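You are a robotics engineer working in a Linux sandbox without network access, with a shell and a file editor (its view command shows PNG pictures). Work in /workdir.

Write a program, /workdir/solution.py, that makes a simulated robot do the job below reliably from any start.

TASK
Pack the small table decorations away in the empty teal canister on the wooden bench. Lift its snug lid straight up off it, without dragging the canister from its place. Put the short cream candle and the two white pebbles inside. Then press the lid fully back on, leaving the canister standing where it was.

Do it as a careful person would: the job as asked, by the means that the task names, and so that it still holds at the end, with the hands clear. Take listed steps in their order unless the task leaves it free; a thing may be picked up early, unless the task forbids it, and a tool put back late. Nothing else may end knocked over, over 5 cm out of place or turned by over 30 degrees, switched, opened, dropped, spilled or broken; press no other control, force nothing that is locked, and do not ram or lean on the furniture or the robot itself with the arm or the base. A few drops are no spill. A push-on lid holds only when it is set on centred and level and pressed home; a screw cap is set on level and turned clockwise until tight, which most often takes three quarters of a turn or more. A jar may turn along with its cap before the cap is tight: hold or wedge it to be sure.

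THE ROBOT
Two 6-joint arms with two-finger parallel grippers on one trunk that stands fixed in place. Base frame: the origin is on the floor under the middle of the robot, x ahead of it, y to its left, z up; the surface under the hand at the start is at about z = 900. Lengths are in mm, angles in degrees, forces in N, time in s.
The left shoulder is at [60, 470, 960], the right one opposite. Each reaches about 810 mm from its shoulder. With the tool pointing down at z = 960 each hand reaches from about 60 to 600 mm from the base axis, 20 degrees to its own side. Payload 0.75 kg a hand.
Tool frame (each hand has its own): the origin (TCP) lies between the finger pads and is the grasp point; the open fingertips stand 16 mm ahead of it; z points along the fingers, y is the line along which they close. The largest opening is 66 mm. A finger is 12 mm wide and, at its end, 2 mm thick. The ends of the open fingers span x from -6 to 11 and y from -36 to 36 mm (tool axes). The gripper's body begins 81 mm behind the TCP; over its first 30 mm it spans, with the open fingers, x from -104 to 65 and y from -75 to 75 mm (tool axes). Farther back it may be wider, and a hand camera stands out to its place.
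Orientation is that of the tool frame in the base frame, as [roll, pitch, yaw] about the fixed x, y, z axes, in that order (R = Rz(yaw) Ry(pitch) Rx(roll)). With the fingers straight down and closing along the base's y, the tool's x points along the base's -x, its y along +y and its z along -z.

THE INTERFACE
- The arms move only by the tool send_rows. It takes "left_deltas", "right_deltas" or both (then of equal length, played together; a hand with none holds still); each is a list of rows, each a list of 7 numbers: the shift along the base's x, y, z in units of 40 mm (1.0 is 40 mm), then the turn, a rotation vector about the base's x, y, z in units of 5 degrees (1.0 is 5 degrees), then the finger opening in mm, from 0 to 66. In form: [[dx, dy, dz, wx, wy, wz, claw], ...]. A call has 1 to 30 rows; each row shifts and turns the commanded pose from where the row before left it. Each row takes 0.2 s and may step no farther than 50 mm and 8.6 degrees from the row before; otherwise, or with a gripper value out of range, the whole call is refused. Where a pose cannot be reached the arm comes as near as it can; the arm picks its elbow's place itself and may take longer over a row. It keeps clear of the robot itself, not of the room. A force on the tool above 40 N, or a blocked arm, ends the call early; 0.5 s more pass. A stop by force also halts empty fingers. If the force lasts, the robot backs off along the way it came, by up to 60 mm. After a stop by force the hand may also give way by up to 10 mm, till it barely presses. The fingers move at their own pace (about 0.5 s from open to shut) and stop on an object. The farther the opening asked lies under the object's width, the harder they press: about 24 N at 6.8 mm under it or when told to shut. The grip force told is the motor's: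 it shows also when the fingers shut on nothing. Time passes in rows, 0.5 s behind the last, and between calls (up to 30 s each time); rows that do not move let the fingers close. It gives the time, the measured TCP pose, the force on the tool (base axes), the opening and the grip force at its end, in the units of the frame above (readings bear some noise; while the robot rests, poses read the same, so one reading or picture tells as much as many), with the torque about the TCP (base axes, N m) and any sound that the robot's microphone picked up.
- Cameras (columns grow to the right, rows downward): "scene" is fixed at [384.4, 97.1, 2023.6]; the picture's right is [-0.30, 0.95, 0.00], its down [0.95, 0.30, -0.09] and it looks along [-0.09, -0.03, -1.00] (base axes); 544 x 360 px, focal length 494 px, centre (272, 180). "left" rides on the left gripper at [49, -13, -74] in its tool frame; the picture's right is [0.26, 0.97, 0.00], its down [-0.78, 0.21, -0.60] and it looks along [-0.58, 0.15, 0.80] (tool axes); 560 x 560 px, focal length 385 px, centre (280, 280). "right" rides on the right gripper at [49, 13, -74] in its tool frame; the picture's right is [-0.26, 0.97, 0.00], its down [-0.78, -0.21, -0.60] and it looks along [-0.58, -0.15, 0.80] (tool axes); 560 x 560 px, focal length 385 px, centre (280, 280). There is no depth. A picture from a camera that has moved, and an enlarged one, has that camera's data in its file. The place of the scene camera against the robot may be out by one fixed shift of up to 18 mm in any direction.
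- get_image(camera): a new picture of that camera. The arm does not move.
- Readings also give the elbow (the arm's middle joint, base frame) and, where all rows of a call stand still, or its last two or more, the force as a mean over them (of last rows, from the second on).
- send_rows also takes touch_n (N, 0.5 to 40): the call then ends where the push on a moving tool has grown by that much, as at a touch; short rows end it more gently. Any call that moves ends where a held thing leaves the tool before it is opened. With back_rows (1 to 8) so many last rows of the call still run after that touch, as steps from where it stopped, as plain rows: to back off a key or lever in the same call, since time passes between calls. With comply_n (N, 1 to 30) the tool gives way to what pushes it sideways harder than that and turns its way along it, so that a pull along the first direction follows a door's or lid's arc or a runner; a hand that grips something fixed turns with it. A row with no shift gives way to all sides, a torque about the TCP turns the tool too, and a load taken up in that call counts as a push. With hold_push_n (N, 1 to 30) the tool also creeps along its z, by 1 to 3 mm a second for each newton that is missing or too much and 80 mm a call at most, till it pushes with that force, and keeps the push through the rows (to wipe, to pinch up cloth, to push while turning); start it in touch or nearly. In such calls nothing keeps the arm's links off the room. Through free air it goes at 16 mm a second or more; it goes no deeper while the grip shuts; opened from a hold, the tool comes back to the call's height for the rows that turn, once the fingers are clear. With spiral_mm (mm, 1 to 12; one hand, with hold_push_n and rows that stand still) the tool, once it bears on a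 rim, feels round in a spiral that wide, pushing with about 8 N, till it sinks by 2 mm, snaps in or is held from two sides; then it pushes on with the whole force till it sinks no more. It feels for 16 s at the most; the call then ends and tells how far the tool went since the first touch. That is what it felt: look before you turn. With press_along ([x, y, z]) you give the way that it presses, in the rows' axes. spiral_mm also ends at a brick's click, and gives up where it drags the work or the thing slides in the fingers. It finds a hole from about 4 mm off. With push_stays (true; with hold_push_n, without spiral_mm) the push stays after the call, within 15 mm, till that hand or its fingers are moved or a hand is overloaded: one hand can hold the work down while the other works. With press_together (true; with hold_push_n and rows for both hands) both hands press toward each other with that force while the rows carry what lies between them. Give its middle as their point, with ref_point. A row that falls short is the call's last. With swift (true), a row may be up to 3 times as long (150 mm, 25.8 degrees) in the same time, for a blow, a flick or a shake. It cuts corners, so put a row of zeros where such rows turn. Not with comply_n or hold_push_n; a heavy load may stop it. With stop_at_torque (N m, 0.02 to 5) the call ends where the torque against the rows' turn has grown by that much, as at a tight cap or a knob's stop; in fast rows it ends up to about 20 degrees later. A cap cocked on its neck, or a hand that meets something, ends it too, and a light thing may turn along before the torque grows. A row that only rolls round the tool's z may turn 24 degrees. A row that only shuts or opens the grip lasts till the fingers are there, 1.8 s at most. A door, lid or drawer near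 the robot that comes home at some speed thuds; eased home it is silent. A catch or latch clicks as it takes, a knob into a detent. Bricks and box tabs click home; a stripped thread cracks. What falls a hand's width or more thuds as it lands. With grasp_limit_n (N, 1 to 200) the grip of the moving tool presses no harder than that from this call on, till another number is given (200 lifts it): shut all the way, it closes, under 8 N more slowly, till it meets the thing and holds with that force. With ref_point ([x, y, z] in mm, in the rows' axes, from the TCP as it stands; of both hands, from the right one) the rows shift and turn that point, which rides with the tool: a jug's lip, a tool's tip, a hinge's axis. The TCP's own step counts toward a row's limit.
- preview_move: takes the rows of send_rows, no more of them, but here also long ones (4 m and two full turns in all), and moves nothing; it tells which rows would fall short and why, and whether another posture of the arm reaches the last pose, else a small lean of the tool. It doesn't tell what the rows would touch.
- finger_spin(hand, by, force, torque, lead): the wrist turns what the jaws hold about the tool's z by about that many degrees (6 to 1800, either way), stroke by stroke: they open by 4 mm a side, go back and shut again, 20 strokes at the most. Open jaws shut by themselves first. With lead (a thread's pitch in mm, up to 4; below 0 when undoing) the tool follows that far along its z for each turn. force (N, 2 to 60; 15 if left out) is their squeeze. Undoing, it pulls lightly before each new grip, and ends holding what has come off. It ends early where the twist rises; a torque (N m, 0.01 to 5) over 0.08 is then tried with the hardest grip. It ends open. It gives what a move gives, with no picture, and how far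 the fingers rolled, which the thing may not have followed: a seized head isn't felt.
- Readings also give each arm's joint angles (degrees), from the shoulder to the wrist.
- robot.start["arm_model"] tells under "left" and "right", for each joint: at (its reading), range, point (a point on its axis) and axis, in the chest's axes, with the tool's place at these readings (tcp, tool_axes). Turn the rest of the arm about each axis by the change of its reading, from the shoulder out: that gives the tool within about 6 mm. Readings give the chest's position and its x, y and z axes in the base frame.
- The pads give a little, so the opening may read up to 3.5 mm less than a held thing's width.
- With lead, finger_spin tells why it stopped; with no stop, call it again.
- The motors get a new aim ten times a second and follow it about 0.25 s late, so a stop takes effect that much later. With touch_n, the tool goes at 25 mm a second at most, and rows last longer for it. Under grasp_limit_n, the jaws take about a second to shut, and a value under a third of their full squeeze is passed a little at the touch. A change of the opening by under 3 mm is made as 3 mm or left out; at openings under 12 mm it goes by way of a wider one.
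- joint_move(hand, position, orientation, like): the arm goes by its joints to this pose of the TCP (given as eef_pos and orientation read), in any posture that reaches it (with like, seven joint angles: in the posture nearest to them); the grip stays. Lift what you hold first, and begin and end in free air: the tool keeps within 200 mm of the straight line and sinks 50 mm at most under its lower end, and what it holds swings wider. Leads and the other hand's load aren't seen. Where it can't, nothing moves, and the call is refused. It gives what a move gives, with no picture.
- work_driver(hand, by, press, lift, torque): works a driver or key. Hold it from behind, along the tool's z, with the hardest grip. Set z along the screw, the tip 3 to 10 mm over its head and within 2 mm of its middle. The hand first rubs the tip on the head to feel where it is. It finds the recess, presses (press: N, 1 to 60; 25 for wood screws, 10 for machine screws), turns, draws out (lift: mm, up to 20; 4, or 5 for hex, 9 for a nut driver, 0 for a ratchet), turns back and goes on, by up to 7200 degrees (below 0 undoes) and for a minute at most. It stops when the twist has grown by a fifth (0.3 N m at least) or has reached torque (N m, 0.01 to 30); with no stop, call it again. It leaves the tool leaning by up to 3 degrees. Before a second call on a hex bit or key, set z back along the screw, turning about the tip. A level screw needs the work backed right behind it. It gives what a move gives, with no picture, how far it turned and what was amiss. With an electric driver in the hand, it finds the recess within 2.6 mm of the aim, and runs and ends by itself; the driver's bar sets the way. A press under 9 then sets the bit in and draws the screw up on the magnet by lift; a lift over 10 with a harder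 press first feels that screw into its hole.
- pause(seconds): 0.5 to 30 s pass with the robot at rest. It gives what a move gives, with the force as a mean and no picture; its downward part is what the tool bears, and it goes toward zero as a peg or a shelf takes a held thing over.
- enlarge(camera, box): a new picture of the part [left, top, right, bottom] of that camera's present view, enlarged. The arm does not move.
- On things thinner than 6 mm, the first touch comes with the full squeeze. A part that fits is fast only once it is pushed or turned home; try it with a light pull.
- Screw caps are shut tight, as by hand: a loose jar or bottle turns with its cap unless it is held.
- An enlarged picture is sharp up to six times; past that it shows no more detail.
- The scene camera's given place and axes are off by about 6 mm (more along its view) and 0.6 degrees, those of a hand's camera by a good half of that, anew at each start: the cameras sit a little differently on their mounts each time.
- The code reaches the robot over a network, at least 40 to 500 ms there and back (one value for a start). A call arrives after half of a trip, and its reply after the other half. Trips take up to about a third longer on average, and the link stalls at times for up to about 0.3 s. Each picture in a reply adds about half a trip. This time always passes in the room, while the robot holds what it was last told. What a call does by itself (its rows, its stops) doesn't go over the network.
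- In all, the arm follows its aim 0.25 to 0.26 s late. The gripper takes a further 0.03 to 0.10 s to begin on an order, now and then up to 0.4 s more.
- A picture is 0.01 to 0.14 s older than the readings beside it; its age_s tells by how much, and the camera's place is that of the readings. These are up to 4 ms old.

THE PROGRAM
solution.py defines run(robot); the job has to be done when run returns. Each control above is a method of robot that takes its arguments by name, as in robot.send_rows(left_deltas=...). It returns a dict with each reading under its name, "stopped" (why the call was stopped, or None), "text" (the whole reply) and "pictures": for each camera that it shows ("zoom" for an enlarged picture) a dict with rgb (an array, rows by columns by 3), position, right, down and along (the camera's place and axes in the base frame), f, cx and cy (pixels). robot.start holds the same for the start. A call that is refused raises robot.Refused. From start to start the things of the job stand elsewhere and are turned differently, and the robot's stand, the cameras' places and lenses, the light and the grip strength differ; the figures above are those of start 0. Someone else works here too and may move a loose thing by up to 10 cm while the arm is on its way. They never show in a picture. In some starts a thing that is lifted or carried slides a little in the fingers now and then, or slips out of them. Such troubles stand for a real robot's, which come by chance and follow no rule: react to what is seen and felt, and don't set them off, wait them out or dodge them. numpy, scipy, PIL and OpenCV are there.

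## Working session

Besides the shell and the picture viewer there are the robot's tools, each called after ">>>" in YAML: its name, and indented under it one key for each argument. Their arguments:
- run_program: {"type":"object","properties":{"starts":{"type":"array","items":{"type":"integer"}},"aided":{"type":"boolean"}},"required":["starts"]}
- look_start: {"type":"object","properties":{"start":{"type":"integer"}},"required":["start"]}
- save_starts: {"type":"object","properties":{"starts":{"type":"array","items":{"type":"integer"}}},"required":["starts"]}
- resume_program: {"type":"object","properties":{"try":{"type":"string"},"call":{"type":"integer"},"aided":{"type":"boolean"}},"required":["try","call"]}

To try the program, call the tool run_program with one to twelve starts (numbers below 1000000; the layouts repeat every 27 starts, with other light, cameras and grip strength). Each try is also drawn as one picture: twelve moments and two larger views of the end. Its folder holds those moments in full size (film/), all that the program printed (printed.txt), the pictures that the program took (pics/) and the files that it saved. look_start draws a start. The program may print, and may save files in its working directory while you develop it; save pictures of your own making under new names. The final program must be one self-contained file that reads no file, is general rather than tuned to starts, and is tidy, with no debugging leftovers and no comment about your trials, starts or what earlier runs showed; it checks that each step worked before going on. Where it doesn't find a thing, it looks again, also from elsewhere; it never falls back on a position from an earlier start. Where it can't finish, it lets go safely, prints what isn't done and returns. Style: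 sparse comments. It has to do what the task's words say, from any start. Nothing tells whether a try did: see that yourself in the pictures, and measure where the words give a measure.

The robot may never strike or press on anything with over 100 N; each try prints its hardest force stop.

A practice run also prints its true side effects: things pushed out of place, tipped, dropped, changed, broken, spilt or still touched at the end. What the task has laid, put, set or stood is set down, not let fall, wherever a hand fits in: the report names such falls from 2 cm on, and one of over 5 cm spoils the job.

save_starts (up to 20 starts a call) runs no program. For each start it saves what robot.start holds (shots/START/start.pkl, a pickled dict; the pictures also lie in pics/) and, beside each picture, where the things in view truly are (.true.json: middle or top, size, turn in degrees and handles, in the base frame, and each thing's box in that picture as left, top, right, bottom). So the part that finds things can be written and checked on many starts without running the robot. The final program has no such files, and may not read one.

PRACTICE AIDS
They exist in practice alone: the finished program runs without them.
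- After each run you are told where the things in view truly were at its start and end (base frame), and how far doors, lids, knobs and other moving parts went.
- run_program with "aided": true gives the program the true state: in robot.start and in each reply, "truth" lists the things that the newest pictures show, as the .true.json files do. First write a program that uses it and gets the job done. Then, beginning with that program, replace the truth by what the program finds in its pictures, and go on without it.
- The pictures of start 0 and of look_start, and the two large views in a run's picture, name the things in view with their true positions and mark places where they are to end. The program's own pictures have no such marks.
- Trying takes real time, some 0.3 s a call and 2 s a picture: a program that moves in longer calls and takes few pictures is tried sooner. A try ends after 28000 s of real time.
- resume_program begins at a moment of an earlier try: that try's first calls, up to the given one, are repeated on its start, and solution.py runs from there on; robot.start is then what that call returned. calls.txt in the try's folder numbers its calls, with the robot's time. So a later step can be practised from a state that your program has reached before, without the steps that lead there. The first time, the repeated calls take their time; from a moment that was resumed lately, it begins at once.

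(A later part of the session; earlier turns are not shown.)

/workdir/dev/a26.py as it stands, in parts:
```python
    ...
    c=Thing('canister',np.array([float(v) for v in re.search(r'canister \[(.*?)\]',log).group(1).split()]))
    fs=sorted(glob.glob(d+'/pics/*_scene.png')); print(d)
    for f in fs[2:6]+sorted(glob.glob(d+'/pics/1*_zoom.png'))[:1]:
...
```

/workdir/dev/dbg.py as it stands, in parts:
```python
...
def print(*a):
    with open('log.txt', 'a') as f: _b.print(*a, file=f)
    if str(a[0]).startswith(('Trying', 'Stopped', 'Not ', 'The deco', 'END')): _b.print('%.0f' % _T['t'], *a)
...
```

View /workdir/dev/v.png

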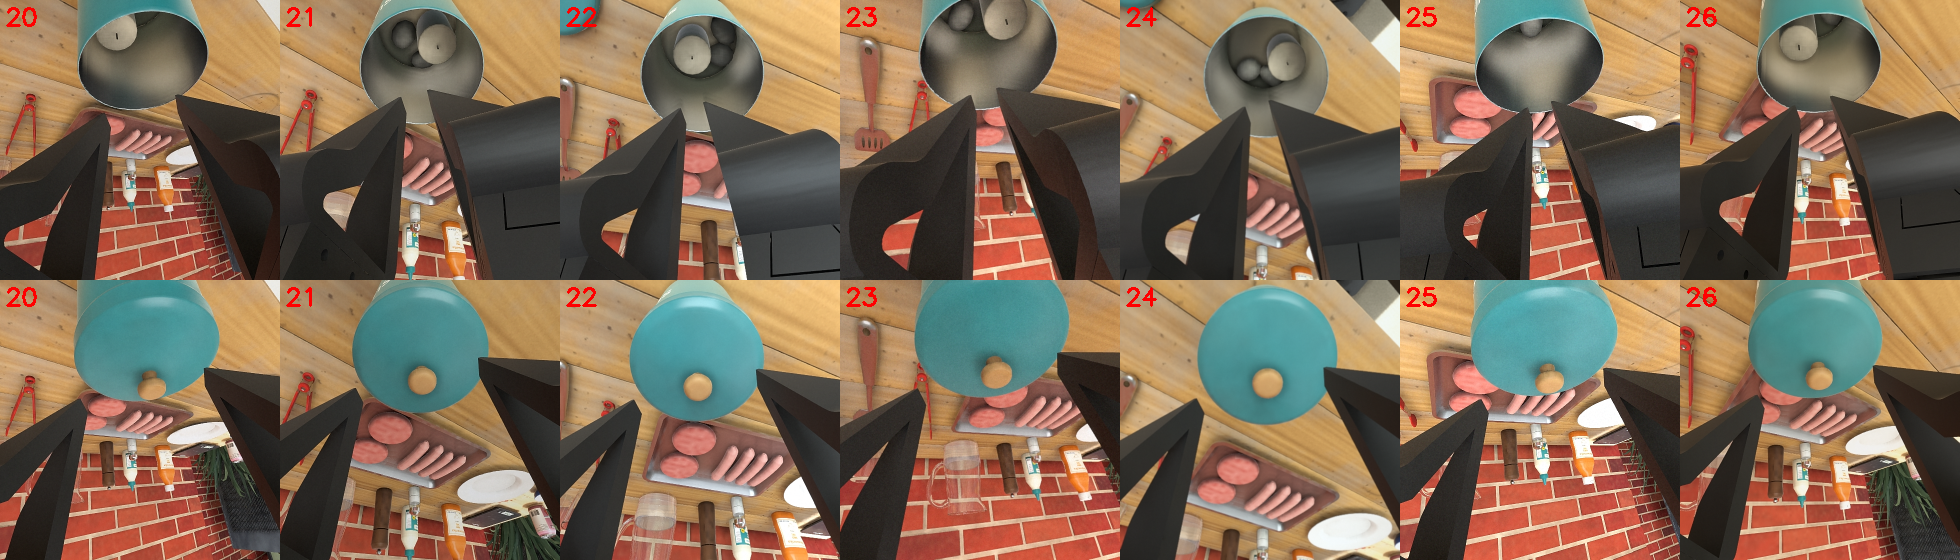

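>>> run_program:
  starts: [1042,2097,3158,4213,5270,6331,7386,8445,9500,10561,11618,12673]

```text
start 1042: the program ran to its end; ended at 309 s after 200 calls; force stops 0; side effects: none; picture: runs/038_start1042/film.png
truly, at the start (base frame, mm): canister middle [335.0, -55.0, 967.0], turned 27.0 degrees; candle middle [432.0, 146.0, 934.0], turned 174.0 degrees; pebble middle [488.0, 20.0, 910.0], turned -127.0 degrees; pebble middle [358.0, 83.0, 911.0], turned -1.0 degrees; fifth drink can ring pull middle [595.0, 652.0, 1014.0], turned to -0.0 degrees (shut 0.0, open 100.0); dip dish middle [580.0, 520.0, 915.0], turned -90.0 degrees; drink can middle [590.0, 650.0, 958.0], turned -70.0 degrees; ramekin middle [590.0, -600.0, 923.0], turned -90.0 degrees; lid middle [335.0, -55.0, 1043.0], turned 27.0 degrees
truly, at the end (base frame, mm): canister middle [335.0, -55.0, 967.0], turned 28.0 degrees; pebble middle [368.0, -47.0, 914.0], turned -50.0 degrees; dip dish middle [580.0, 520.0, 915.0], turned -90.0 degrees; ramekin middle [590.0, -600.0, 923.0], turned -90.0 degrees; lid middle [335.0, -55.0, 1043.0], turned 26.0 degrees; dinner plate middle [650.0, 320.0, 912.0], turned -90.0 degrees
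truly, parts that move: fifth drink can ring pull turns from 0 (shut) to 100 (open) degrees: -0 at the start, -0 to -0 on the way, -0 at the end; sixth drink can ring pull turns from 0 (shut) to 100 (open) degrees: -0 at the start, -0 to -0 on the way, -0 at the end
The decorations are packed and the lid is on.

start 2097: the program ran to its end; ended at 383 s after 232 calls; force stops 0; side effects: none; picture: runs/038_start2097/film.png
truly, at the start (base frame, mm): canister middle [394.0, -168.0, 967.0], turned -95.0 degrees; candle middle [465.0, 250.0, 934.0], turned 117.0 degrees; pebble middle [392.0, 12.0, 910.0], turned 151.0 degrees; pebble middle [404.0, 143.0, 911.0], turned -106.0 degrees; lid middle [394.0, -168.0, 1043.0], turned -95.0 degrees; dip dish middle [630.0, 570.0, 915.0], turned -90.0 degrees; ramekin middle [640.0, -550.0, 923.0], turned -90.0 degrees; fifth drink can ring pull middle [645.0, 702.0, 1014.0], turned to -0.0 degrees (shut 0.0, open 100.0)
truly, at the end (base frame, mm): canister middle [393.0, -169.0, 967.0], turned -95.0 degrees; pebble middle [423.0, -154.0, 916.0], turned 118.0 degrees; lid middle [393.0, -169.0, 1043.0], turned -87.0 degrees; ramekin middle [640.0, -550.0, 923.0], turned -90.0 degrees; dip dish middle [630.0, 570.0, 915.0], turned -90.0 degrees
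truly, parts that move: fifth drink can ring pull turns from 0 (shut) to 100 (open) degrees: -0 at the start, -0 to -0 on the way, -0 at the end
The decorations are packed and the lid is on.

start 3158: the program ran to its end; ended at 565 s after 287 calls; force stops 0; side effects: none; picture: runs/038_start3158/film.png
truly, at the start (base frame, mm): canister middle [471.0, -76.0, 967.0], turned -6.0 degrees; candle middle [519.0, 308.0, 934.0], turned -7.0 degrees; pebble middle [526.0, 75.0, 910.0], turned 39.0 degrees; pebble middle [408.0, 244.0, 911.0], turned 101.0 degrees; ramekin middle [640.0, -500.0, 923.0], turned -90.0 degrees; dip dish middle [630.0, 620.0, 915.0], turned -90.0 degrees; lid middle [471.0, -76.0, 1043.0], turned -6.0 degrees; sponge middle [640.0, -630.0, 916.0]
truly, at the end (base frame, mm): canister middle [471.0, -76.0, 967.0], turned -6.0 degrees; candle middle [498.0, -79.0, 938.0], turned -81.0 degrees; pebble middle [488.0, -43.0, 918.0], turned 155.0 degrees; pebble middle [461.0, -65.0, 915.0], turned 141.0 degrees; ramekin middle [640.0, -500.0, 923.0], turned -90.0 degrees; sponge middle [640.0, -630.0, 916.0]; dip dish middle [630.0, 620.0, 915.0], turned -90.0 degrees; lid middle [471.0, -76.0, 1043.0], turned 4.0 degrees
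Trying again: the candle slipped out of the fingers.
The decorations are packed and the lid is on.

start 4213: the program ran to its end; ended at 390 s after 263 calls; force stops 0; side effects: none; picture: runs/038_start4213/film.png
truly, at the start (base frame, mm): candle middle [567.0, 165.0, 934.0], turned 51.0 degrees; pebble middle [546.0, 86.0, 910.0], turned 38.0 degrees; pebble middle [488.0, 114.0, 911.0], turned -174.0 degrees
truly, at the end (base frame, mm): canister middle [460.0, -49.0, 967.0], turned -162.0 degrees; candle middle [444.0, -54.0, 940.0], turned -18.0 degrees; pebble middle [439.0, -20.0, 916.0], turned 16.0 degrees; pebble middle [485.0, -27.0, 918.0], turned -20.0 degrees; dip dish middle [680.0, 520.0, 915.0], turned -90.0 degrees
The decorations are packed and the lid is on.

start 5270: the program ran to its end; ended at 336 s after 200 calls; force stops 0; side effects: none; picture: runs/038_start5270/film.png
truly, at the start (base frame, mm): canister middle [422.0, -128.0, 967.0], turned 120.0 degrees; candle middle [416.0, 28.0, 934.0], turned 55.0 degrees; pebble middle [487.0, 71.0, 910.0], turned -77.0 degrees; pebble middle [322.0, 98.0, 911.0], turned 160.0 degrees; lid middle [422.0, -128.0, 1043.0], turned 120.0 degrees; dip dish middle [580.0, 570.0, 915.0], turned -90.0 degrees; ramekin middle [590.0, -550.0, 923.0], turned -90.0 degrees; fifth drink can ring pull middle [595.0, 702.0, 1014.0], turned to -0.0 degrees (shut 0.0, open 100.0); drink can middle [590.0, 700.0, 958.0], turned -70.0 degrees; sponge middle [590.0, -680.0, 916.0]; dinner plate middle [650.0, 370.0, 912.0], turned -90.0 degrees
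truly, at the end (base frame, mm): canister middle [421.0, -128.0, 967.0], turned 120.0 degrees; candle middle [410.0, -113.0, 938.0], turned 109.0 degrees; pebble middle [451.0, -132.0, 914.0], turned 173.0 degrees; ramekin middle [590.0, -550.0, 923.0], turned -90.0 degrees; lid middle [421.0, -128.0, 1043.0], turned 110.0 degrees; sponge middle [590.0, -680.0, 916.0]; dinner plate middle [650.0, 370.0, 912.0], turned -90.0 degrees
truly, parts that move: fifth drink can ring pull turns from 0 (shut) to 100 (open) degrees: -0 at the start, -0 to -0 on the way, -0 at the end
The decorations are packed and the lid is on.

start 6331: the program ran to its end; ended at 476 s after 257 calls; force stops 0; side effects: none; picture: runs/038_start6331/film.png
truly, at the start (base frame, mm): canister middle [430.0, -81.0, 967.0], turned -147.0 degrees; candle middle [499.0, 173.0, 934.0], turned -98.0 degrees; pebble middle [534.0, 88.0, 910.0], turned -162.0 degrees; pebble middle [430.0, 122.0, 911.0], turned -34.0 degrees; ramekin middle [640.0, -500.0, 923.0], turned -90.0 degrees; lid middle [430.0, -81.0, 1043.0], turned -147.0 degrees; dip dish middle [630.0, 620.0, 915.0], turned -90.0 degrees; sponge middle [640.0, -630.0, 916.0]
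truly, at the end (base frame, mm): canister middle [430.0, -81.0, 967.0], turned -147.0 degrees; candle middle [419.0, -62.0, 938.0], turned -65.0 degrees; pebble middle [433.0, -100.0, 914.0], turned 53.0 degrees; pebble middle [453.0, -67.0, 918.0], turned 94.0 degrees; ramekin middle [640.0, -500.0, 923.0], turned -90.0 degrees; lid middle [430.0, -81.0, 1043.0], turned -157.0 degrees; sponge middle [640.0, -630.0, 916.0]
The decorations are packed and the lid is on.

start 7386: the program ran to its end; ended at 353 s after 211 calls; force stops 0; side effects: none; picture: runs/038_start7386/film.png
truly, at the start (base frame, mm): canister middle [338.0, -116.0, 967.0], turned -165.0 degrees; candle middle [417.0, 99.0, 934.0], turned -123.0 degrees; pebble middle [351.0, 71.0, 910.0], turned 40.0 degrees; pebble middle [435.0, 214.0, 911.0], turned -167.0 degrees; lid middle [338.0, -116.0, 1043.0], turned -165.0 degrees; ramekin middle [590.0, -550.0, 923.0], turned -90.0 degrees; dip dish middle [580.0, 570.0, 915.0], turned -90.0 degrees; fifth drink can ring pull middle [595.0, 702.0, 1014.0], turned to -0.0 degrees (shut 0.0, open 100.0); drink can middle [590.0, 700.0, 958.0], turned -70.0 degrees; sponge middle [590.0, -680.0, 916.0]; dinner plate middle [650.0, 370.0, 912.0], turned -90.0 degrees
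truly, at the end (base frame, mm): canister middle [337.0, -116.0, 967.0], turned -165.0 degrees; pebble middle [369.0, -107.0, 919.0], turned 148.0 degrees; lid middle [337.0, -116.0, 1043.0], turned -175.0 degrees; ramekin middle [590.0, -550.0, 923.0], turned -90.0 degrees; sponge middle [590.0, -680.0, 916.0]; dinner plate middle [650.0, 370.0, 912.0], turned -90.0 degrees
truly, parts that move: fifth drink can ring pull turns from 0 (shut) to 100 (open) degrees: -0 at the start, -0 to -0 on the way, -0 at the end
The decorations are packed and the lid is on.

start 8445: the program ran to its end; ended at 404 s after 258 calls; force stops 0; side effects: none; picture: runs/038_start8445/film.png
truly, at the start (base frame, mm): canister middle [391.0, -84.0, 967.0], turned 8.0 degrees; candle middle [446.0, 324.0, 934.0], turned 160.0 degrees; pebble middle [453.0, 32.0, 910.0], turned -11.0 degrees; pebble middle [440.0, 141.0, 911.0], turned -135.0 degrees; ramekin middle [590.0, -500.0, 923.0], turned -90.0 degrees; dip dish middle [580.0, 620.0, 915.0], turned -90.0 degrees; lid middle [391.0, -84.0, 1043.0], turned 8.0 degrees; sponge middle [590.0, -630.0, 916.0]; dinner plate middle [650.0, 420.0, 912.0], turned -90.0 degrees
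truly, at the end (base frame, mm): canister middle [391.0, -84.0, 967.0], turned 8.0 degrees; candle middle [410.0, -95.0, 938.0], turned 28.0 degrees; pebble middle [403.0, -55.0, 918.0], turned -91.0 degrees; pebble middle [379.0, -56.0, 915.0], turned 84.0 degrees; ramekin middle [590.0, -500.0, 923.0], turned -90.0 degrees; sponge middle [590.0, -630.0, 916.0]; lid middle [391.0, -84.0, 1043.0], turned -2.0 degrees; dinner plate middle [650.0, 420.0, 912.0], turned -90.0 degrees
The decorations are packed and the lid is on.

start 9500: the program ran to its end; ended at 433 s after 295 calls; force stops 0; side effects: none; picture: runs/038_start9500/film.png
truly, at the start (base frame, mm): canister middle [466.0, -82.0, 967.0], turned -146.0 degrees; candle middle [536.0, 184.0, 934.0], turned -150.0 degrees; pebble middle [521.0, 87.0, 910.0], turned -146.0 degrees; pebble middle [359.0, 108.0, 911.0], turned -77.0 degrees; ramekin middle [640.0, -450.0, 923.0], turned -90.0 degrees; sponge middle [640.0, -580.0, 916.0]; lid middle [466.0, -82.0, 1043.0], turned -146.0 degrees
truly, at the end (base frame, mm): canister middle [467.0, -84.0, 967.0], turned -148.0 degrees; pebble middle [487.0, -58.0, 918.0], turned -81.0 degrees; ramekin middle [640.0, -450.0, 923.0], turned -90.0 degrees; sponge middle [640.0, -580.0, 916.0]; lid middle [467.0, -84.0, 1043.0], turned -152.0 degrees
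Trying again: the lid slipped out of the fingers.
The decorations are packed and the lid is on.

start 10561: the program ran to its end; ended at 278 s after 180 calls; force stops 0; side effects: none; picture: runs/038_start10561/film.png
truly, at the start (base frame, mm): candle middle [494.0, 245.0, 934.0], turned 8.0 degrees; pebble middle [498.0, 129.0, 910.0], turned -61.0 degrees; pebble middle [419.0, 267.0, 911.0], turned -174.0 degrees; ramekin middle [640.0, -500.0, 923.0], turned -90.0 degrees; dip dish middle [630.0, 620.0, 915.0], turned -90.0 degrees; lid middle [359.0, -47.0, 1043.0], turned 82.0 degrees; sponge middle [640.0, -630.0, 916.0]
truly, at the end (base frame, mm): canister middle [359.0, -47.0, 967.0], turned 82.0 degrees; candle middle [357.0, -70.0, 938.0], turned -56.0 degrees; pebble middle [333.0, -30.0, 914.0], turned -5.0 degrees; pebble middle [367.0, -19.0, 915.0], turned 48.0 degrees; ramekin middle [640.0, -500.0, 923.0], turned -90.0 degrees; sponge middle [640.0, -630.0, 916.0]; lid middle [359.0, -47.0, 1043.0], turned 83.0 degrees
The decorations are packed and the lid is on.

start 11618: the program ran to its end; ended at 354 s after 175 calls; force stops 0; side effects: none; picture: runs/038_start11618/film.png
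truly, at the start (base frame, mm): canister middle [399.0, -59.0, 967.0], turned -176.0 degrees; candle middle [435.0, 152.0, 934.0], turned -84.0 degrees; pebble middle [501.0, 88.0, 910.0], turned 25.0 degrees; pebble middle [420.0, 301.0, 911.0], turned -71.0 degrees; lid middle [399.0, -59.0, 1043.0], turned -176.0 degrees
truly, at the end (base frame, mm): canister middle [399.0, -59.0, 967.0], turned -177.0 degrees; candle middle [410.0, -66.0, 938.0], turned -107.0 degrees; pebble middle [423.0, -78.0, 975.0], turned -56.0 degrees; lid middle [399.0, -59.0, 1043.0], turned -165.0 degrees; ramekin middle [690.0, -500.0, 923.0], turned -90.0 degrees
The decorations are packed and the lid is on.

start 12673: the program ran to its end; ended at 319 s after 203 calls; force stops 0; side effects: none; picture: runs/038_start12673/film.png
truly, at the start (base frame, mm): canister middle [338.0, -68.0, 967.0], turned 112.0 degrees; candle middle [479.0, 272.0, 934.0], turned 61.0 degrees; pebble middle [411.0, 244.0, 910.0], turned 20.0 degrees; pebble middle [385.0, 332.0, 911.0], turned 72.0 degrees; ramekin middle [590.0, -450.0, 923.0], turned -90.0 degrees; sponge middle [590.0, -580.0, 916.0]; lid middle [338.0, -68.0, 1043.0], turned 112.0 degrees; dip dish middle [580.0, 670.0, 915.0], turned -90.0 degrees; dinner plate middle [650.0, 470.0, 912.0], turned -90.0 degrees
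truly, at the end (base frame, mm): canister middle [338.0, -67.0, 967.0], turned 112.0 degrees; candle middle [360.0, -81.0, 938.0], turned 48.0 degrees; pebble middle [322.0, -59.0, 914.0], turned 75.0 degrees; pebble middle [340.0, -32.0, 919.0], turned -177.0 degrees; ramekin middle [590.0, -450.0, 923.0], turned -90.0 degrees; sponge middle [590.0, -580.0, 916.0]; lid middle [338.0, -67.0, 1043.0], turned 111.0 degrees; dip dish middle [580.0, 670.0, 915.0], turned -90.0 degrees; dinner plate middle [650.0, 470.0, 912.0], turned -90.0 degrees
The decorations are packed and the lid is on.
```

```bash
cd /workdir && python3 - <<'E'
import cv2
im=cv2.imread('/workdir/runs/037_start20/pics/164_zoom.png'); a=cv2.imread('/workdir/runs/037_start20/pics/163_zoom.png')
import numpy as np
cv2.imwrite('/workdir/dev/v2.png',np.hstack([a,im]) if a.shape==im.shape else a)
E
```

```text
(no output)
```

View /workdir/dev/v2.png

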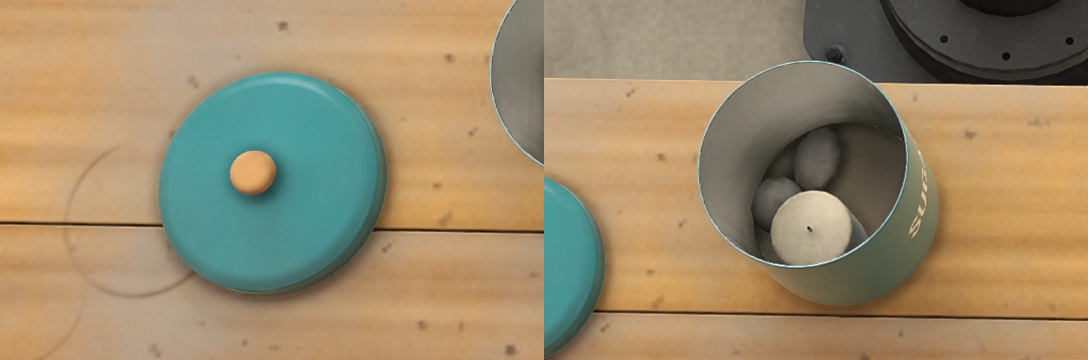

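```bash
cd /workdir && cat > dev/chk.py <<'E'
import glob,sys,cv2,numpy as np
run=sys.argv[1]; starts=sys.argv[2:]
cols=[]
for s in starts:
    d=f'/workdir/runs/{run}_start{s}/pics/'
    num=lambda f:int(f.split('/')[-1][:3])
    r=sorted(glob.glob(d+'*_right.png')); sc=sorted(glob.glob(d+'*_scene.png'))
    a=[f for f in r if num(f)>num(sc[-2])][0]
    ims=[cv2.resize(cv2.imread(a)[:330,115:445],(300,300),interpolation=cv2.INTER_AREA),
         cv2.resize(cv2.imread(r[-1])[:330,115:445],(300,300),interpolation=cv2.INTER_AREA)]
    for f in (sc[-2],sc[-1]):
        im=cv2.imread(f); ims.append(cv2.resize(im,(300,int(300*im.shape[0]/im.shape[1])),interpolation=cv2.INTER_AREA)); ims[-1]=cv2.resize(ims[-1],(300,200))
    cv2.putText(ims[0],s,(5,25),0,0.8,(0,0,255),2)
    cols.append(np.vstack(ims))
cv2.imwrite('/workdir/dev/v.png',np.hstack(cols))
E
python3 dev/chk.py 038 1042 2097 5270 7386 9500 11618; cp dev/v.png dev/v2.png; python3 dev/chk.py 038 3158 4213 6331 8445 10561 12673
```

```text
(no output)
```

View /workdir/dev/v2.png

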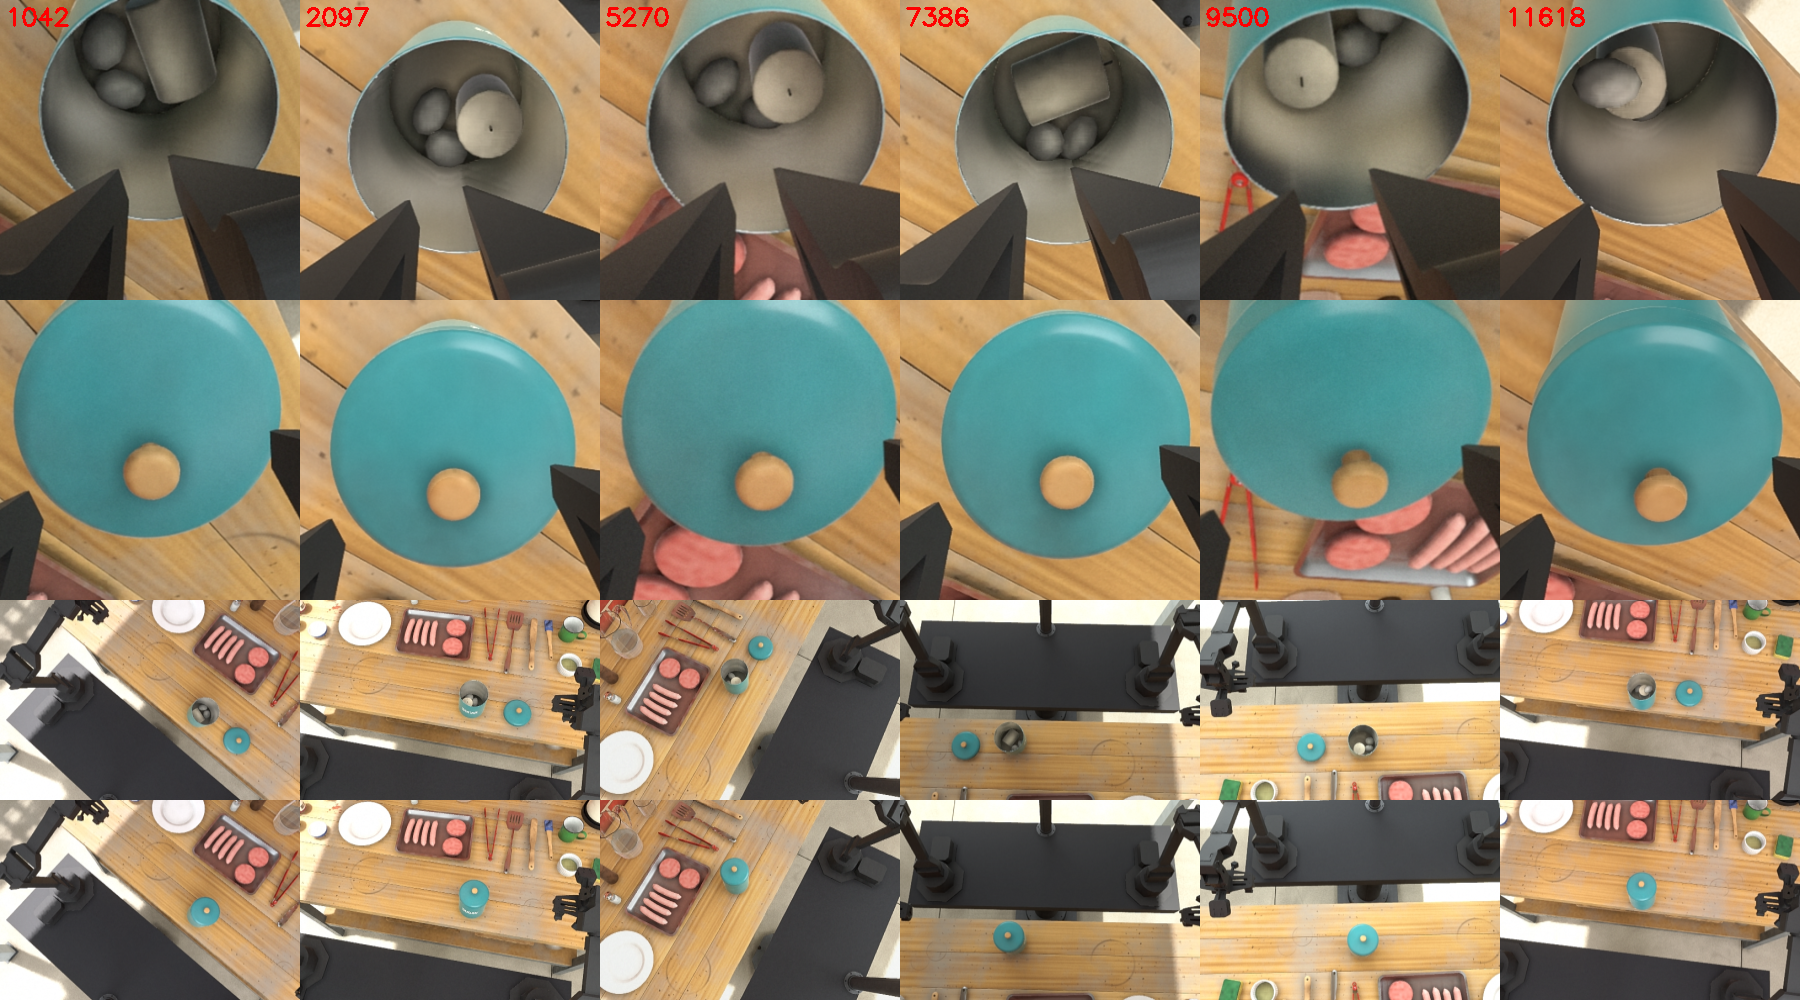

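View /workdir/dev/v.png

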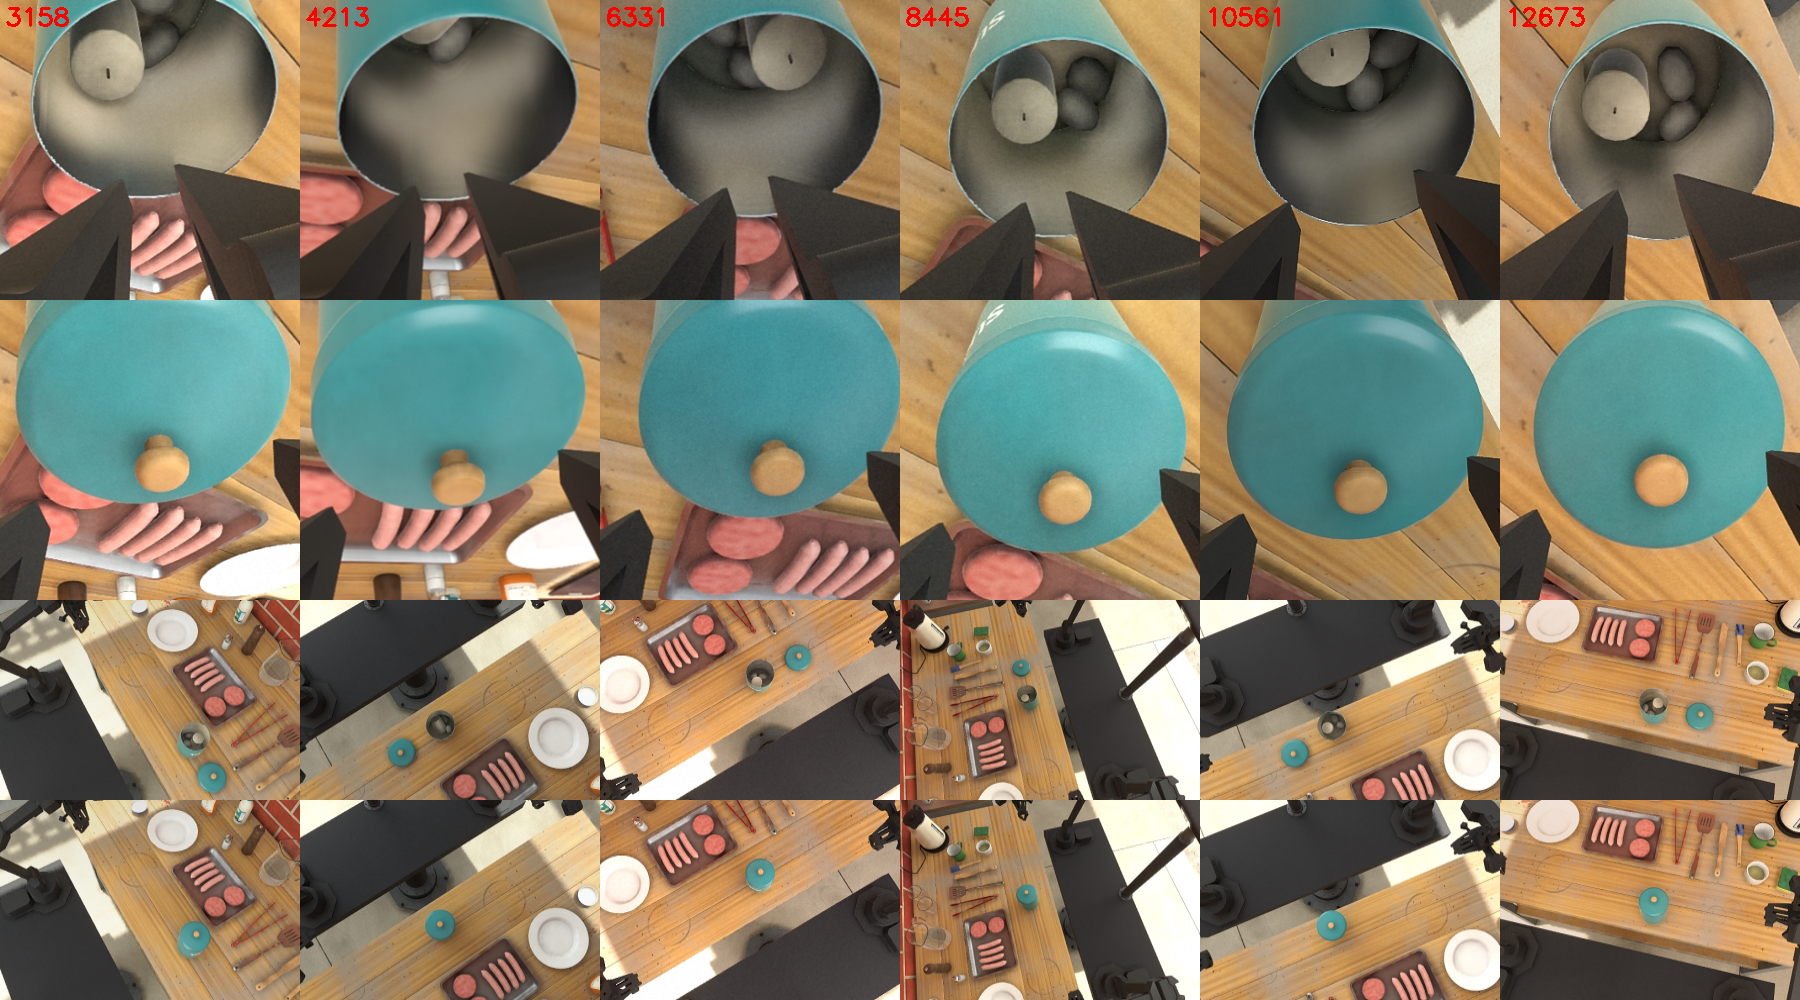

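```bash
cd /workdir && ls runs/038_start11618/pics | grep png | tail -14 | tr '\n' ' '; python3 - <<'E'
import glob,cv2,numpy as np
d='/workdir/runs/038_start11618/pics/'
num=lambda f:int(f.split('/')[-1][:3])
sc=sorted(glob.glob(d+'*_scene.png'))
hands=sorted(glob.glob(d+'*_right.png')+glob.glob(d+'*_left.png'))
before=[f for f in hands if num(f)<num(sc[-2])][-1]
after=[f for f in hands if num(f)>num(sc[-2])][:2]
ims=[cv2.imread(f)[:400,80:480] for f in [before]+after]
for f in sc[-3:-1]:
    ims.append(cv2.resize(cv2.imread(f)[115:215,205:305],(400,400),interpolation=cv2.INTER_CUBIC))
print(before,after,sc[-3:-1])
cv2.imwrite('/workdir/dev/v.png',np.hstack(ims))
E
```

```text
092_left.png 108_left.png 124_scene.png 127_left.png 129_left.png 142_left.png 163_scene.png 165_right.png 167_right.png 170_right.png 172_right.png 187_right.png 204_right.png 207_scene.png /workdir/runs/038_start11618/pics/142_left.png ['/workdir/runs/038_start11618/pics/165_right.png', '/workdir/runs/038_start11618/pics/167_right.png'] ['/workdir/runs/038_start11618/pics/124_scene.png', '/workdir/runs/038_start11618/pics/163_scene.png']
```

View /workdir/dev/v.png

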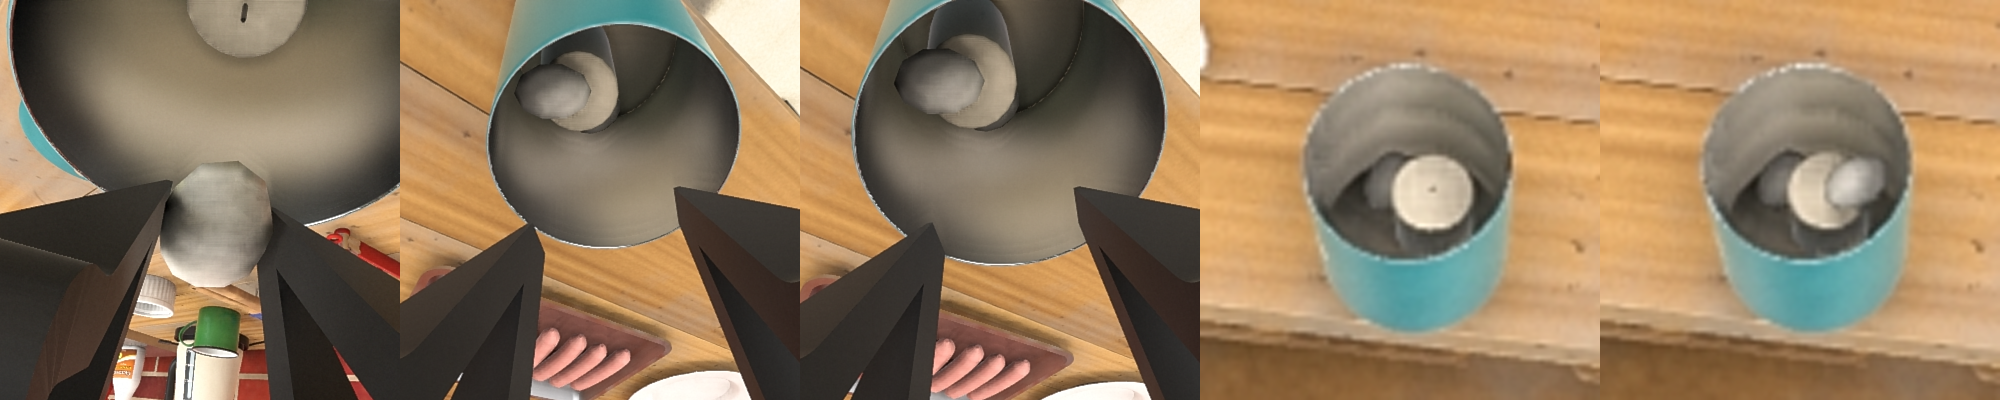

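```bash
cd /workdir && cp solution.py dev/final_v1.py; for f in runs/0{2[4-9],3[0678]}_start*/printed.txt; do n=$(grep -c "slipped out\|slid down" $f); [ $n -gt 0 ] && echo "$f: $(grep 'slipped out\|slid down' $f | tr '\n' ' ')"; done; echo; for f in runs/0*_start*/log.txt; do grep -H -B3 "left the tool" $f | grep -E "pick right lid|left the tool" | cut -c1-230; done | grep -A1 "pick right lid" | head -40
```

```text
runs/026_start4/printed.txt: 165 Trying again: the lid slipped out of the fingers. 
runs/027_start1/printed.txt: 131 Trying again: the candle slipped out of the fingers. 312 Trying again: the pebble slipped out of the fingers. 447 Trying again: the pebble slipped out of the fingers. 
runs/027_start12/printed.txt: 84 Trying again: the candle slipped out of the fingers. 135 Trying again: the candle slipped out of the fingers. 274 Trying again: the pebble slipped out of the fingers. 426 Trying again: the pebble slipped out of the fingers. 
runs/027_start16/printed.txt: 92 Trying again: the candle slipped out of the fingers. 203 Trying again: the pebble slipped out of the fingers. 318 Trying again: the pebble slipped out of the fingers. 
runs/027_start18/printed.txt: 140 Trying again: the candle slipped out of the fingers. 231 Trying again: the pebble slipped out of the fingers. 372 Trying again: the pebble slipped out of the fingers. 
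runs/027_start3/printed.txt: 103 Trying again: the candle slipped out of the fingers. 375 Trying again: the pebble slipped out of the fingers. 530 Trying again: the pebble slipped out of the fingers. 
runs/027_start5/printed.txt: 93 Trying again: the candle slipped out of the fingers. 219 Trying again: the pebble slipped out of the fingers. 274 Trying again: the pebble slipped out of the fingers. 
runs/028_start30/printed.txt: 384 Trying again: the lid slipped out of the fingers. 
runs/036_start12/printed.txt: 81 Trying again: the candle slipped out of the fingers. 
runs/037_start20/printed.txt: Trying again: the lid slipped out of the fingers. 
runs/037_start26/printed.txt: Trying again: the candle slipped out of the fingers. Trying again: the lid slipped out of the fingers. 
runs/038_start3158/printed.txt: Trying again: the candle slipped out of the fingers. 
runs/038_start9500/printed.txt: Trying again: the lid slipped out of the fingers. 

runs/026_start4/log.txt- 159.2 pick right lid w19.8 c0.0 p[ 349.9 -406.9  990.8] swing-10 lean15
runs/026_start4/log.txt: 162.7    >> ['heard: thud'] stopped in row 9 (right hand): the held thing left the tool; the commanded pose is now the measured one p [ 348.3 -397.2 1134.3] w 0.0
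--
runs/028_start30/log.txt- 380.6 pick right lid w19.9 c0.0 p[ 351.8 -191.4  987.8] swing10 lean30
runs/028_start30/log.txt: 382.9    >> [] stopped in row 6 (right hand): the held thing left the tool; the commanded pose is now the measured one p [ 350.8 -190.9 1079.8] w 0.0
```

```bash
cd /workdir && for r in 037_start26 038_start9500 038_start3158 037_start22; do echo == $r; awk '{printf "%s:%s:%s ", $1,$2,substr($4,1,3)}' runs/$r/calls.txt | tr ' ' '\n' | awk -F: '{d=$2-p;p=$2; if($3!="sen"||d>1.9) printf "%s@%s%s(%.1f) ", $1,$2,$3,d}'; echo; done | cut -c1-2600
```

```text
== 037_start26
1@0.2get(0.2) 2@1.7enl(1.5) 3@2.2enl(0.5) 4@2.6enl(0.4) 5@3.0enl(0.4) 6@3.4enl(0.4) 7@3.9enl(0.5) 8@5.2get(1.3) 9@6.6get(1.4) 10@8.1get(1.5) 11@10.9enl(2.8) 12@16.3sen(5.4) 13@16.6get(0.3) 14@19.7sen(3.1) 15@19.9get(0.2) 16@22.8sen(2.9) 28@40.6sen(4.5) 29@40.9get(0.3) 30@43.0sen(2.1) 40@54.4sen(2.5) 42@60.7sen(4.5) 43@61.1get(0.4) 44@63.9enl(2.8) 45@65.6enl(1.7) 46@69.6sen(4.0) 47@69.8get(0.2) 48@72.6sen(2.8) 49@72.9get(0.3) 50@74.9sen(2.0) 59@85.8sen(2.3) 60@86.1get(0.3) 61@91.5sen(5.4) 62@91.8get(0.3) 76@112.9sen(6.0) 77@119.4sen(6.5) 78@119.7get(0.3) 79@122.6sen(2.9) 80@122.8get(0.2) 81@125.0sen(2.2) 90@136.4sen(2.9) 94@148.0sen(7.1) 95@150.6sen(2.6) 96@150.8get(0.2) 97@155.2enl(4.4) 98@162.1sen(6.9) 99@162.4get(0.3) 100@165.1sen(2.7) 101@165.4get(0.3) 102@167.5sen(2.1) 111@178.3sen(2.2) 112@178.6get(0.3) 113@185.1sen(6.5) 114@185.4get(0.3) 116@189.9sen(3.1) 126@202.4sen(2.0) 127@208.3sen(5.9) 128@208.7get(0.4) 129@211.6enl(2.9) 130@216.2sen(4.6) 131@216.4get(0.2) 132@219.0sen(2.6) 133@219.3get(0.3) 134@221.5sen(2.2) 143@232.3sen(2.2) 144@237.3sen(5.0) 145@237.6get(0.3) 155@255.5sen(6.6) 156@262.5sen(7.0) 158@264.3get(0.3) 159@267.6sen(3.3) 160@267.9get(0.3) 161@271.6sen(3.7) 170@282.5sen(2.3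) 171@287.5sen(5.0) 172@287.8get(0.3) 173@290.0sen(2.2) 174@292.3sen(2.3) 184@311.0sen(6.9) 186@312.3get(0.3) 187@315.9enl(3.6) 188@322.6sen(6.7) 189@322.9get(0.3) 190@325.6sen(2.7) 191@325.9get(0.3) 192@328.5sen(2.6) 201@339.3sen(2.2) 202@347.6sen(8.3) 203@347.8get(0.2) 214@366.4sen(6.5) 215@373.0sen(6.6) 216@373.2get(0.2) 217@376.1sen(2.9) 218@376.3get(0.2) 219@378.4sen(2.1) 228@389.4sen(2.2) 229@396.6sen(7.2) 231@398.1get(0.3) 232@400.1sen(2.0) 233@402.5sen(2.4) 240@410.5sen(2.0) 244@422.3sen(7.0) 245@422.6get(0.3) 246@425.7enl(3.1) 247@431.2sen(5.5) 248@431.5get(0.3) 249@433.7sen(2.2) 250@434.0get(0.3) 251@439.1sen(5.1) 252@439.4get(0.3) 253@442.0sen(2.6) 254@442.2get(0.2) 255@444.7sen(2.5) 268@463.7sen(4.8) 269@463.9get(0.2) 270@466.7enl(2.8) 271@472.3sen(5.6) 272@472.6get(0.3) 273@474.8sen(2.2) 274@475.0get(0.2) 275@480.5sen(5.5) 276@480.8get(0.3) 277@483.2sen(2.4) 278@483.5get(0.3) 279@485.6sen(2.1) 291@502.9sen(4.3) 292@503.2get(0.3) 293@505.4sen(2.2) 301@514.8sen(2.5) 306@521.6sen(2.2) 307@521.8get(0.2) 308@528.2sen(6.4) 309@528.5get(0.3) 
== 038_start9500
1@0.1get(0.1) 2@1.1enl(1.0) 3@1.3enl(0.2) 4@1.4enl(0.1) 5@1.5enl(0.1) 6@1.6enl(0.1) 7@1.7enl(0.1) 8@1.8enl(0.1) 9@1.9enl(0.1) 10@2.8get(0.9) 11@3.8get(1.0) 12@5.0get(1.2) 13@6.0enl(1.0) 14@7.6enl(1.6) 15@12.9sen(5.3) 16@13.0get(0.1) 17@15.4sen(2.4) 18@15.5get(0.1) 31@33.0sen(4.8) 32@33.0get(0.0) 46@49.0sen(4.1) 47@49.0get(0.0) 48@51.7enl(2.7) 49@53.0enl(1.3) 50@57.9sen(4.9) 51@57.9get(0.0) 52@60.1sen(2.2) 53@60.2get(0.1) 63@70.9sen(2.0) 64@71.0get(0.1) 65@74.9sen(3.9) 66@75.0get(0.1) 79@93.2sen(5.8) 80@99.7sen(6.5) 81@99.7get(0.0) 82@102.0sen(2.3) 83@102.1get(0.1) 93@112.8sen(2.0) 94@112.8get(0.0) 95@119.2sen(6.4) 96@119.3get(0.1) 98@124.0sen(2.9) 108@134.8sen(2.0) 109@140.4sen(5.6) 110@140.5get(0.1) 111@144.0enl(3.5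) 112@149.1sen(5.1) 113@149.2get(0.1) 114@151.7sen(2.5) 115@151.7get(0.0) 116@153.7sen(2.0) 125@162.8sen(2.1) 126@166.5sen(3.7) 127@166.5get(0.0) 128@168.4sen(1.9) 138@183.1sen(6.2) 139@189.9sen(6.8) 141@191.5get(0.1) 142@194.2sen(2.7) 143@194.3get(0.1) 144@198.7sen(4.4) 153@207.6sen(2.0) 154@213.0sen(5.4) 155@213.0get(0.0) 157@217.0sen(2.2) 166@232.8sen(6.7) 168@233.7get(0.1) 169@238.1enl(4.4) 170@244.3sen(6.2) 171@244.4get(0.1) 172@246.7sen(2.3) 173@246.8get(0.1) 174@248.9sen(2.1) 183@257.9sen(2.1) 184@264.0sen(6.1) 185@264.1get(0.1) 196@281.1sen(6.4) 197@287.5sen(6.4) 198@287.6get(0.1) 199@290.1sen(2.5) 200@290.2get(0.1) 201@292.1sen(1.9) 210@300.9sen(2.0) 211@307.9sen(7.0) 213@308.9get(0.0) 215@313.2sen(2.6) 225@330.1sen(6.8) 227@330.9get(0.1) 228@334.6enl(3.7) 229@339.9sen(5.3) 230@339.9get(0.0) 231@342.0sen(2.1) 232@342.1get(0.1) 233@347.7sen(5.6) 234@347.8get(0.1) 235@350.2sen(2.4) 236@350.2get(0.0) 237@352.3sen(2.1) 249@366.1sen(2.9) 252@373.4sen(4.7) 253@373.4get(0.0) 254@376.4enl(3.0) 255@381.6sen(5.2) 256@381.7get(0.1) 257@383.6sen(1.9) 258@383.7get(0.1) 259@389.0sen(5.3) 260@389.1get(0.1) 261@391.8sen(2.7) 262@391.8get(0.0) 263@393.9sen(2.1) 275@409.4sen(4.6) 276@409.5get(0.1) 291@424.6sen(2.0) 292@424.6get(0.0) 293@431.7sen(7.1) 294@431.8get(0.1) 295@432.9enl(1.1) 
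== 038_start3158
1@0.3get(0.3) 2@2.1enl(1.8) 3@2.9enl(0.8) 4@3.6enl(0.7) 5@4.3enl(0.7) 6@5.0enl(0.7) 7@5.7enl(0.7) 8@7.0get(1.3) 9@8.4get(1.4) 10@9.5get(1.1) 11@17.6sen(8.1) 12@18.1get(0.5) 13@21.3sen(3.2) 14@21.9get(0.6) 15@24.5sen(2.6) 27@44.9sen(4.8) 28@45.4get(0.5) 29@47.5sen(2.1) 37@58.9sen(2.1) 38@63.7sen(4.8) 39@64.2get(0.5) 40@67.9enl(3.7) 41@73.6sen(5.7) 42@74.2get(0.6) 43@77.1sen(2.9) 44@77.5get(0.4) 45@80.1sen(2.6) 54@92.9sen(2.4) 55@93.5get(0.6) 56@99.3sen(5.8) 57@99.7get(0.4) 58@102.0sen(2.3) 70@118.3sen(2.1) 71@124.7sen(6.4) 72@131.2sen(6.5) 73@131.7get(0.5) 74@134.4sen(2.7) 75@134.9get(0.5) 76@137.3sen(2.4) 85@150.8sen(3.0) 89@163.3sen(7.3) 90@166.1sen(2.8) 91@166.5get(0.4) 92@170.3enl(3.8) 93@180.1sen(9.8) 94@180.6get(0.5) 95@183.4sen(2.8) 96@183.8get(0.4) 97@186.5sen(2.7) 105@196.9sen(1.9) 106@199.4sen(2.5) 107@199.9get(0.5) 108@207.2sen(7.3) 109@207.6get(0.4) 110@210.4sen(2.8) 111@213.7sen(3.3) 120@227.3sen(2.2) 121@229.6sen(2.3) 122@235.7sen(6.1) 123@236.2get(0.5) 124@241.0enl(4.8) 125@246.2sen(5.2) 126@246.7get(0.5) 127@250.0sen(3.3) 128@250.5get(0.5) 129@253.2sen(2.7) 138@266.0sen(2.4) 139@271.3sen(5.3) 140@271.8get(0.5) 141@273.9sen(2.1) 149@284.9sen(2.3) 150@286.9sen(2.0) 151@293.5sen(6.6) 152@300.8sen(7.3) 154@302.9get(0.5) 155@306.5sen(3.6) 156@307.0get(0.5) 157@310.7sen(3.7) 165@322.4sen(2.5) 166@327.7sen(5.3) 167@328.3get(0.6) 168@330.5sen(2.2) 169@333.1sen(2.6) 176@342.9sen(2.2) 179@348.6sen(2.1) 180@355.7sen(7.1) 181@356.3get(0.6) 182@360.4enl(4.1) 183@367.7sen(7.3) 184@368.2get(0.5) 185@371.6sen(3.4) 186@372.1get(0.5) 187@375.0sen(2.9) 196@388.0sen(2.4) 197@393.8sen(5.8) 198@394.2get(0.4) 199@396.7sen(2.5) 211@413.1sen(2.0) 212@419.9sen(6.8) 213@426.7sen(6.8) 214@427.2get(0.5) 215@430.3sen(3.1) 216@430.9get(0.6) 217@433.7sen(2.8) 226@446.4sen(2.5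) 227@453.5sen(7.1) 228@454.1get(0.6) 229@456.4sen(2.3) 230@459.0sen(2.6) 241@474.9sen(2.0) 242@482.1sen(7.2) 244@483.8get(0.5) 245@488.2enl(4.4) 246@494.2sen(6.0) 247@494.6get(0.4) 248@497.4sen(2.8) 249@497.9get(0.5) 250@503.0sen(5.1) 251@503.5get(0.5) 252@506.5sen(3.0) 253@507.0get(0.5) 254@509.8sen(2.8) 266@529.7sen(4.5) 267@530.2get(0.5) 268@533.3sen(3.1) 280@549.1sen(2.2) 284@556.0sen(2.6) 285@556.5get(0.5) 286@564.1sen(7.6) 287@564.6get(0.5) 
== 037_start22
1@0.2get(0.2) 2@2.0enl(1.8) 3@2.4enl(0.4) 4@2.7enl(0.3) 5@3.1enl(0.4) 6@3.5enl(0.4) 7@3.8enl(0.3) 8@4.1enl(0.3) 9@5.4get(1.3) 10@6.8get(1.4) 11@8.3get(1.5) 12@11.3enl(3.0) 13@17.0sen(5.7) 14@17.3get(0.3) 15@20.5sen(3.2) 16@20.7get(0.2) 17@22.8sen(2.1) 29@40.4sen(4.8) 30@40.7get(0.3) 41@56.1sen(3.7) 42@56.4get(0.3) 43@59.5enl(3.1) 44@61.5enl(2.0) 45@65.3sen(3.8) 46@65.5get(0.2) 47@68.0sen(2.5) 48@68.3get(0.3) 49@73.8sen(5.5) 50@74.0get(0.2) 51@76.7enl(2.7) 52@82.6sen(5.9) 53@82.9get(0.3) 54@85.5sen(2.6) 55@85.8get(0.3) 56@87.7sen(1.9) 65@98.4sen(2.3) 66@98.6get(0.2) 67@103.5sen(4.9) 68@103.7get(0.2) 69@105.8sen(2.1) 81@123.6sen(5.8) 82@130.5sen(6.9) 84@132.1get(0.2) 85@135.2sen(3.1) 86@135.5get(0.3) 87@138.5sen(3.0) 96@148.2sen(2.0) 97@150.4sen(2.2) 98@150.6get(0.2) 99@158.7sen(8.1) 100@159.0get(0.3) 101@161.0sen(2.0) 102@164.0sen(3.0) 112@176.7sen(2.1) 113@181.8sen(5.1) 114@182.0get(0.2) 115@185.7enl(3.7) 116@190.1sen(4.4) 117@190.4get(0.3) 118@193.1sen(2.7) 119@193.3get(0.2) 120@195.4sen(2.1) 129@205.8sen(2.1) 130@209.8sen(4.0) 131@210.1get(0.3) 141@227.4sen(6.3) 142@234.4sen(7.0) 144@236.2get(0.3) 145@239.5sen(3.3) 146@239.7get(0.2) 147@241.9sen(2.2) 156@252.4sen(2.2) 157@257.8sen(5.4) 158@258.0get(0.2) 159@260.1sen(2.1) 160@262.4sen(2.3) 166@269.9sen(2.6) 170@281.1sen(6.5) 171@281.4get(0.3) 172@284.3enl(2.9)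 173@290.8sen(6.5) 174@291.1get(0.3) 175@293.9sen(2.8) 176@294.2get(0.3) 177@296.4sen(2.2) 186@307.0sen(2.3) 187@314.8sen(7.8) 188@315.1get(0.3) 198@332.5sen(6.4) 199@339.3sen(6.8) 201@340.5get(0.3) 202@343.5sen(3.0) 203@343.8get(0.3) 204@347.2sen(3.4) 214@358.8sen(2.2) 215@364.0sen(5.2) 216@364.2get(0.2) 217@366.4sen(2.2) 218@369.2sen(2.8) 228@381.9sen(2.0) 229@388.4sen(6.5) 230@388.6get(0.2) 231@396.4sen(7.8) 232@396.6get(0.2) 233@398.8sen(2.2) 234@399.1get(0.3) 235@404.7sen(5.6) 236@404.9get(0.2) 237@407.6sen(2.7) 238@407.8get(0.2) 239@410.2sen(2.4) 251@427.7sen(4.7) 252@428.0get(0.3) 253@430.4sen(2.4) 264@442.3sen(2.4) 267@446.2sen(2.0) 268@448.5sen(2.3) 269@448.7get(0.2) 270@454.8sen(6.1) 271@455.1get(0.3) 
```

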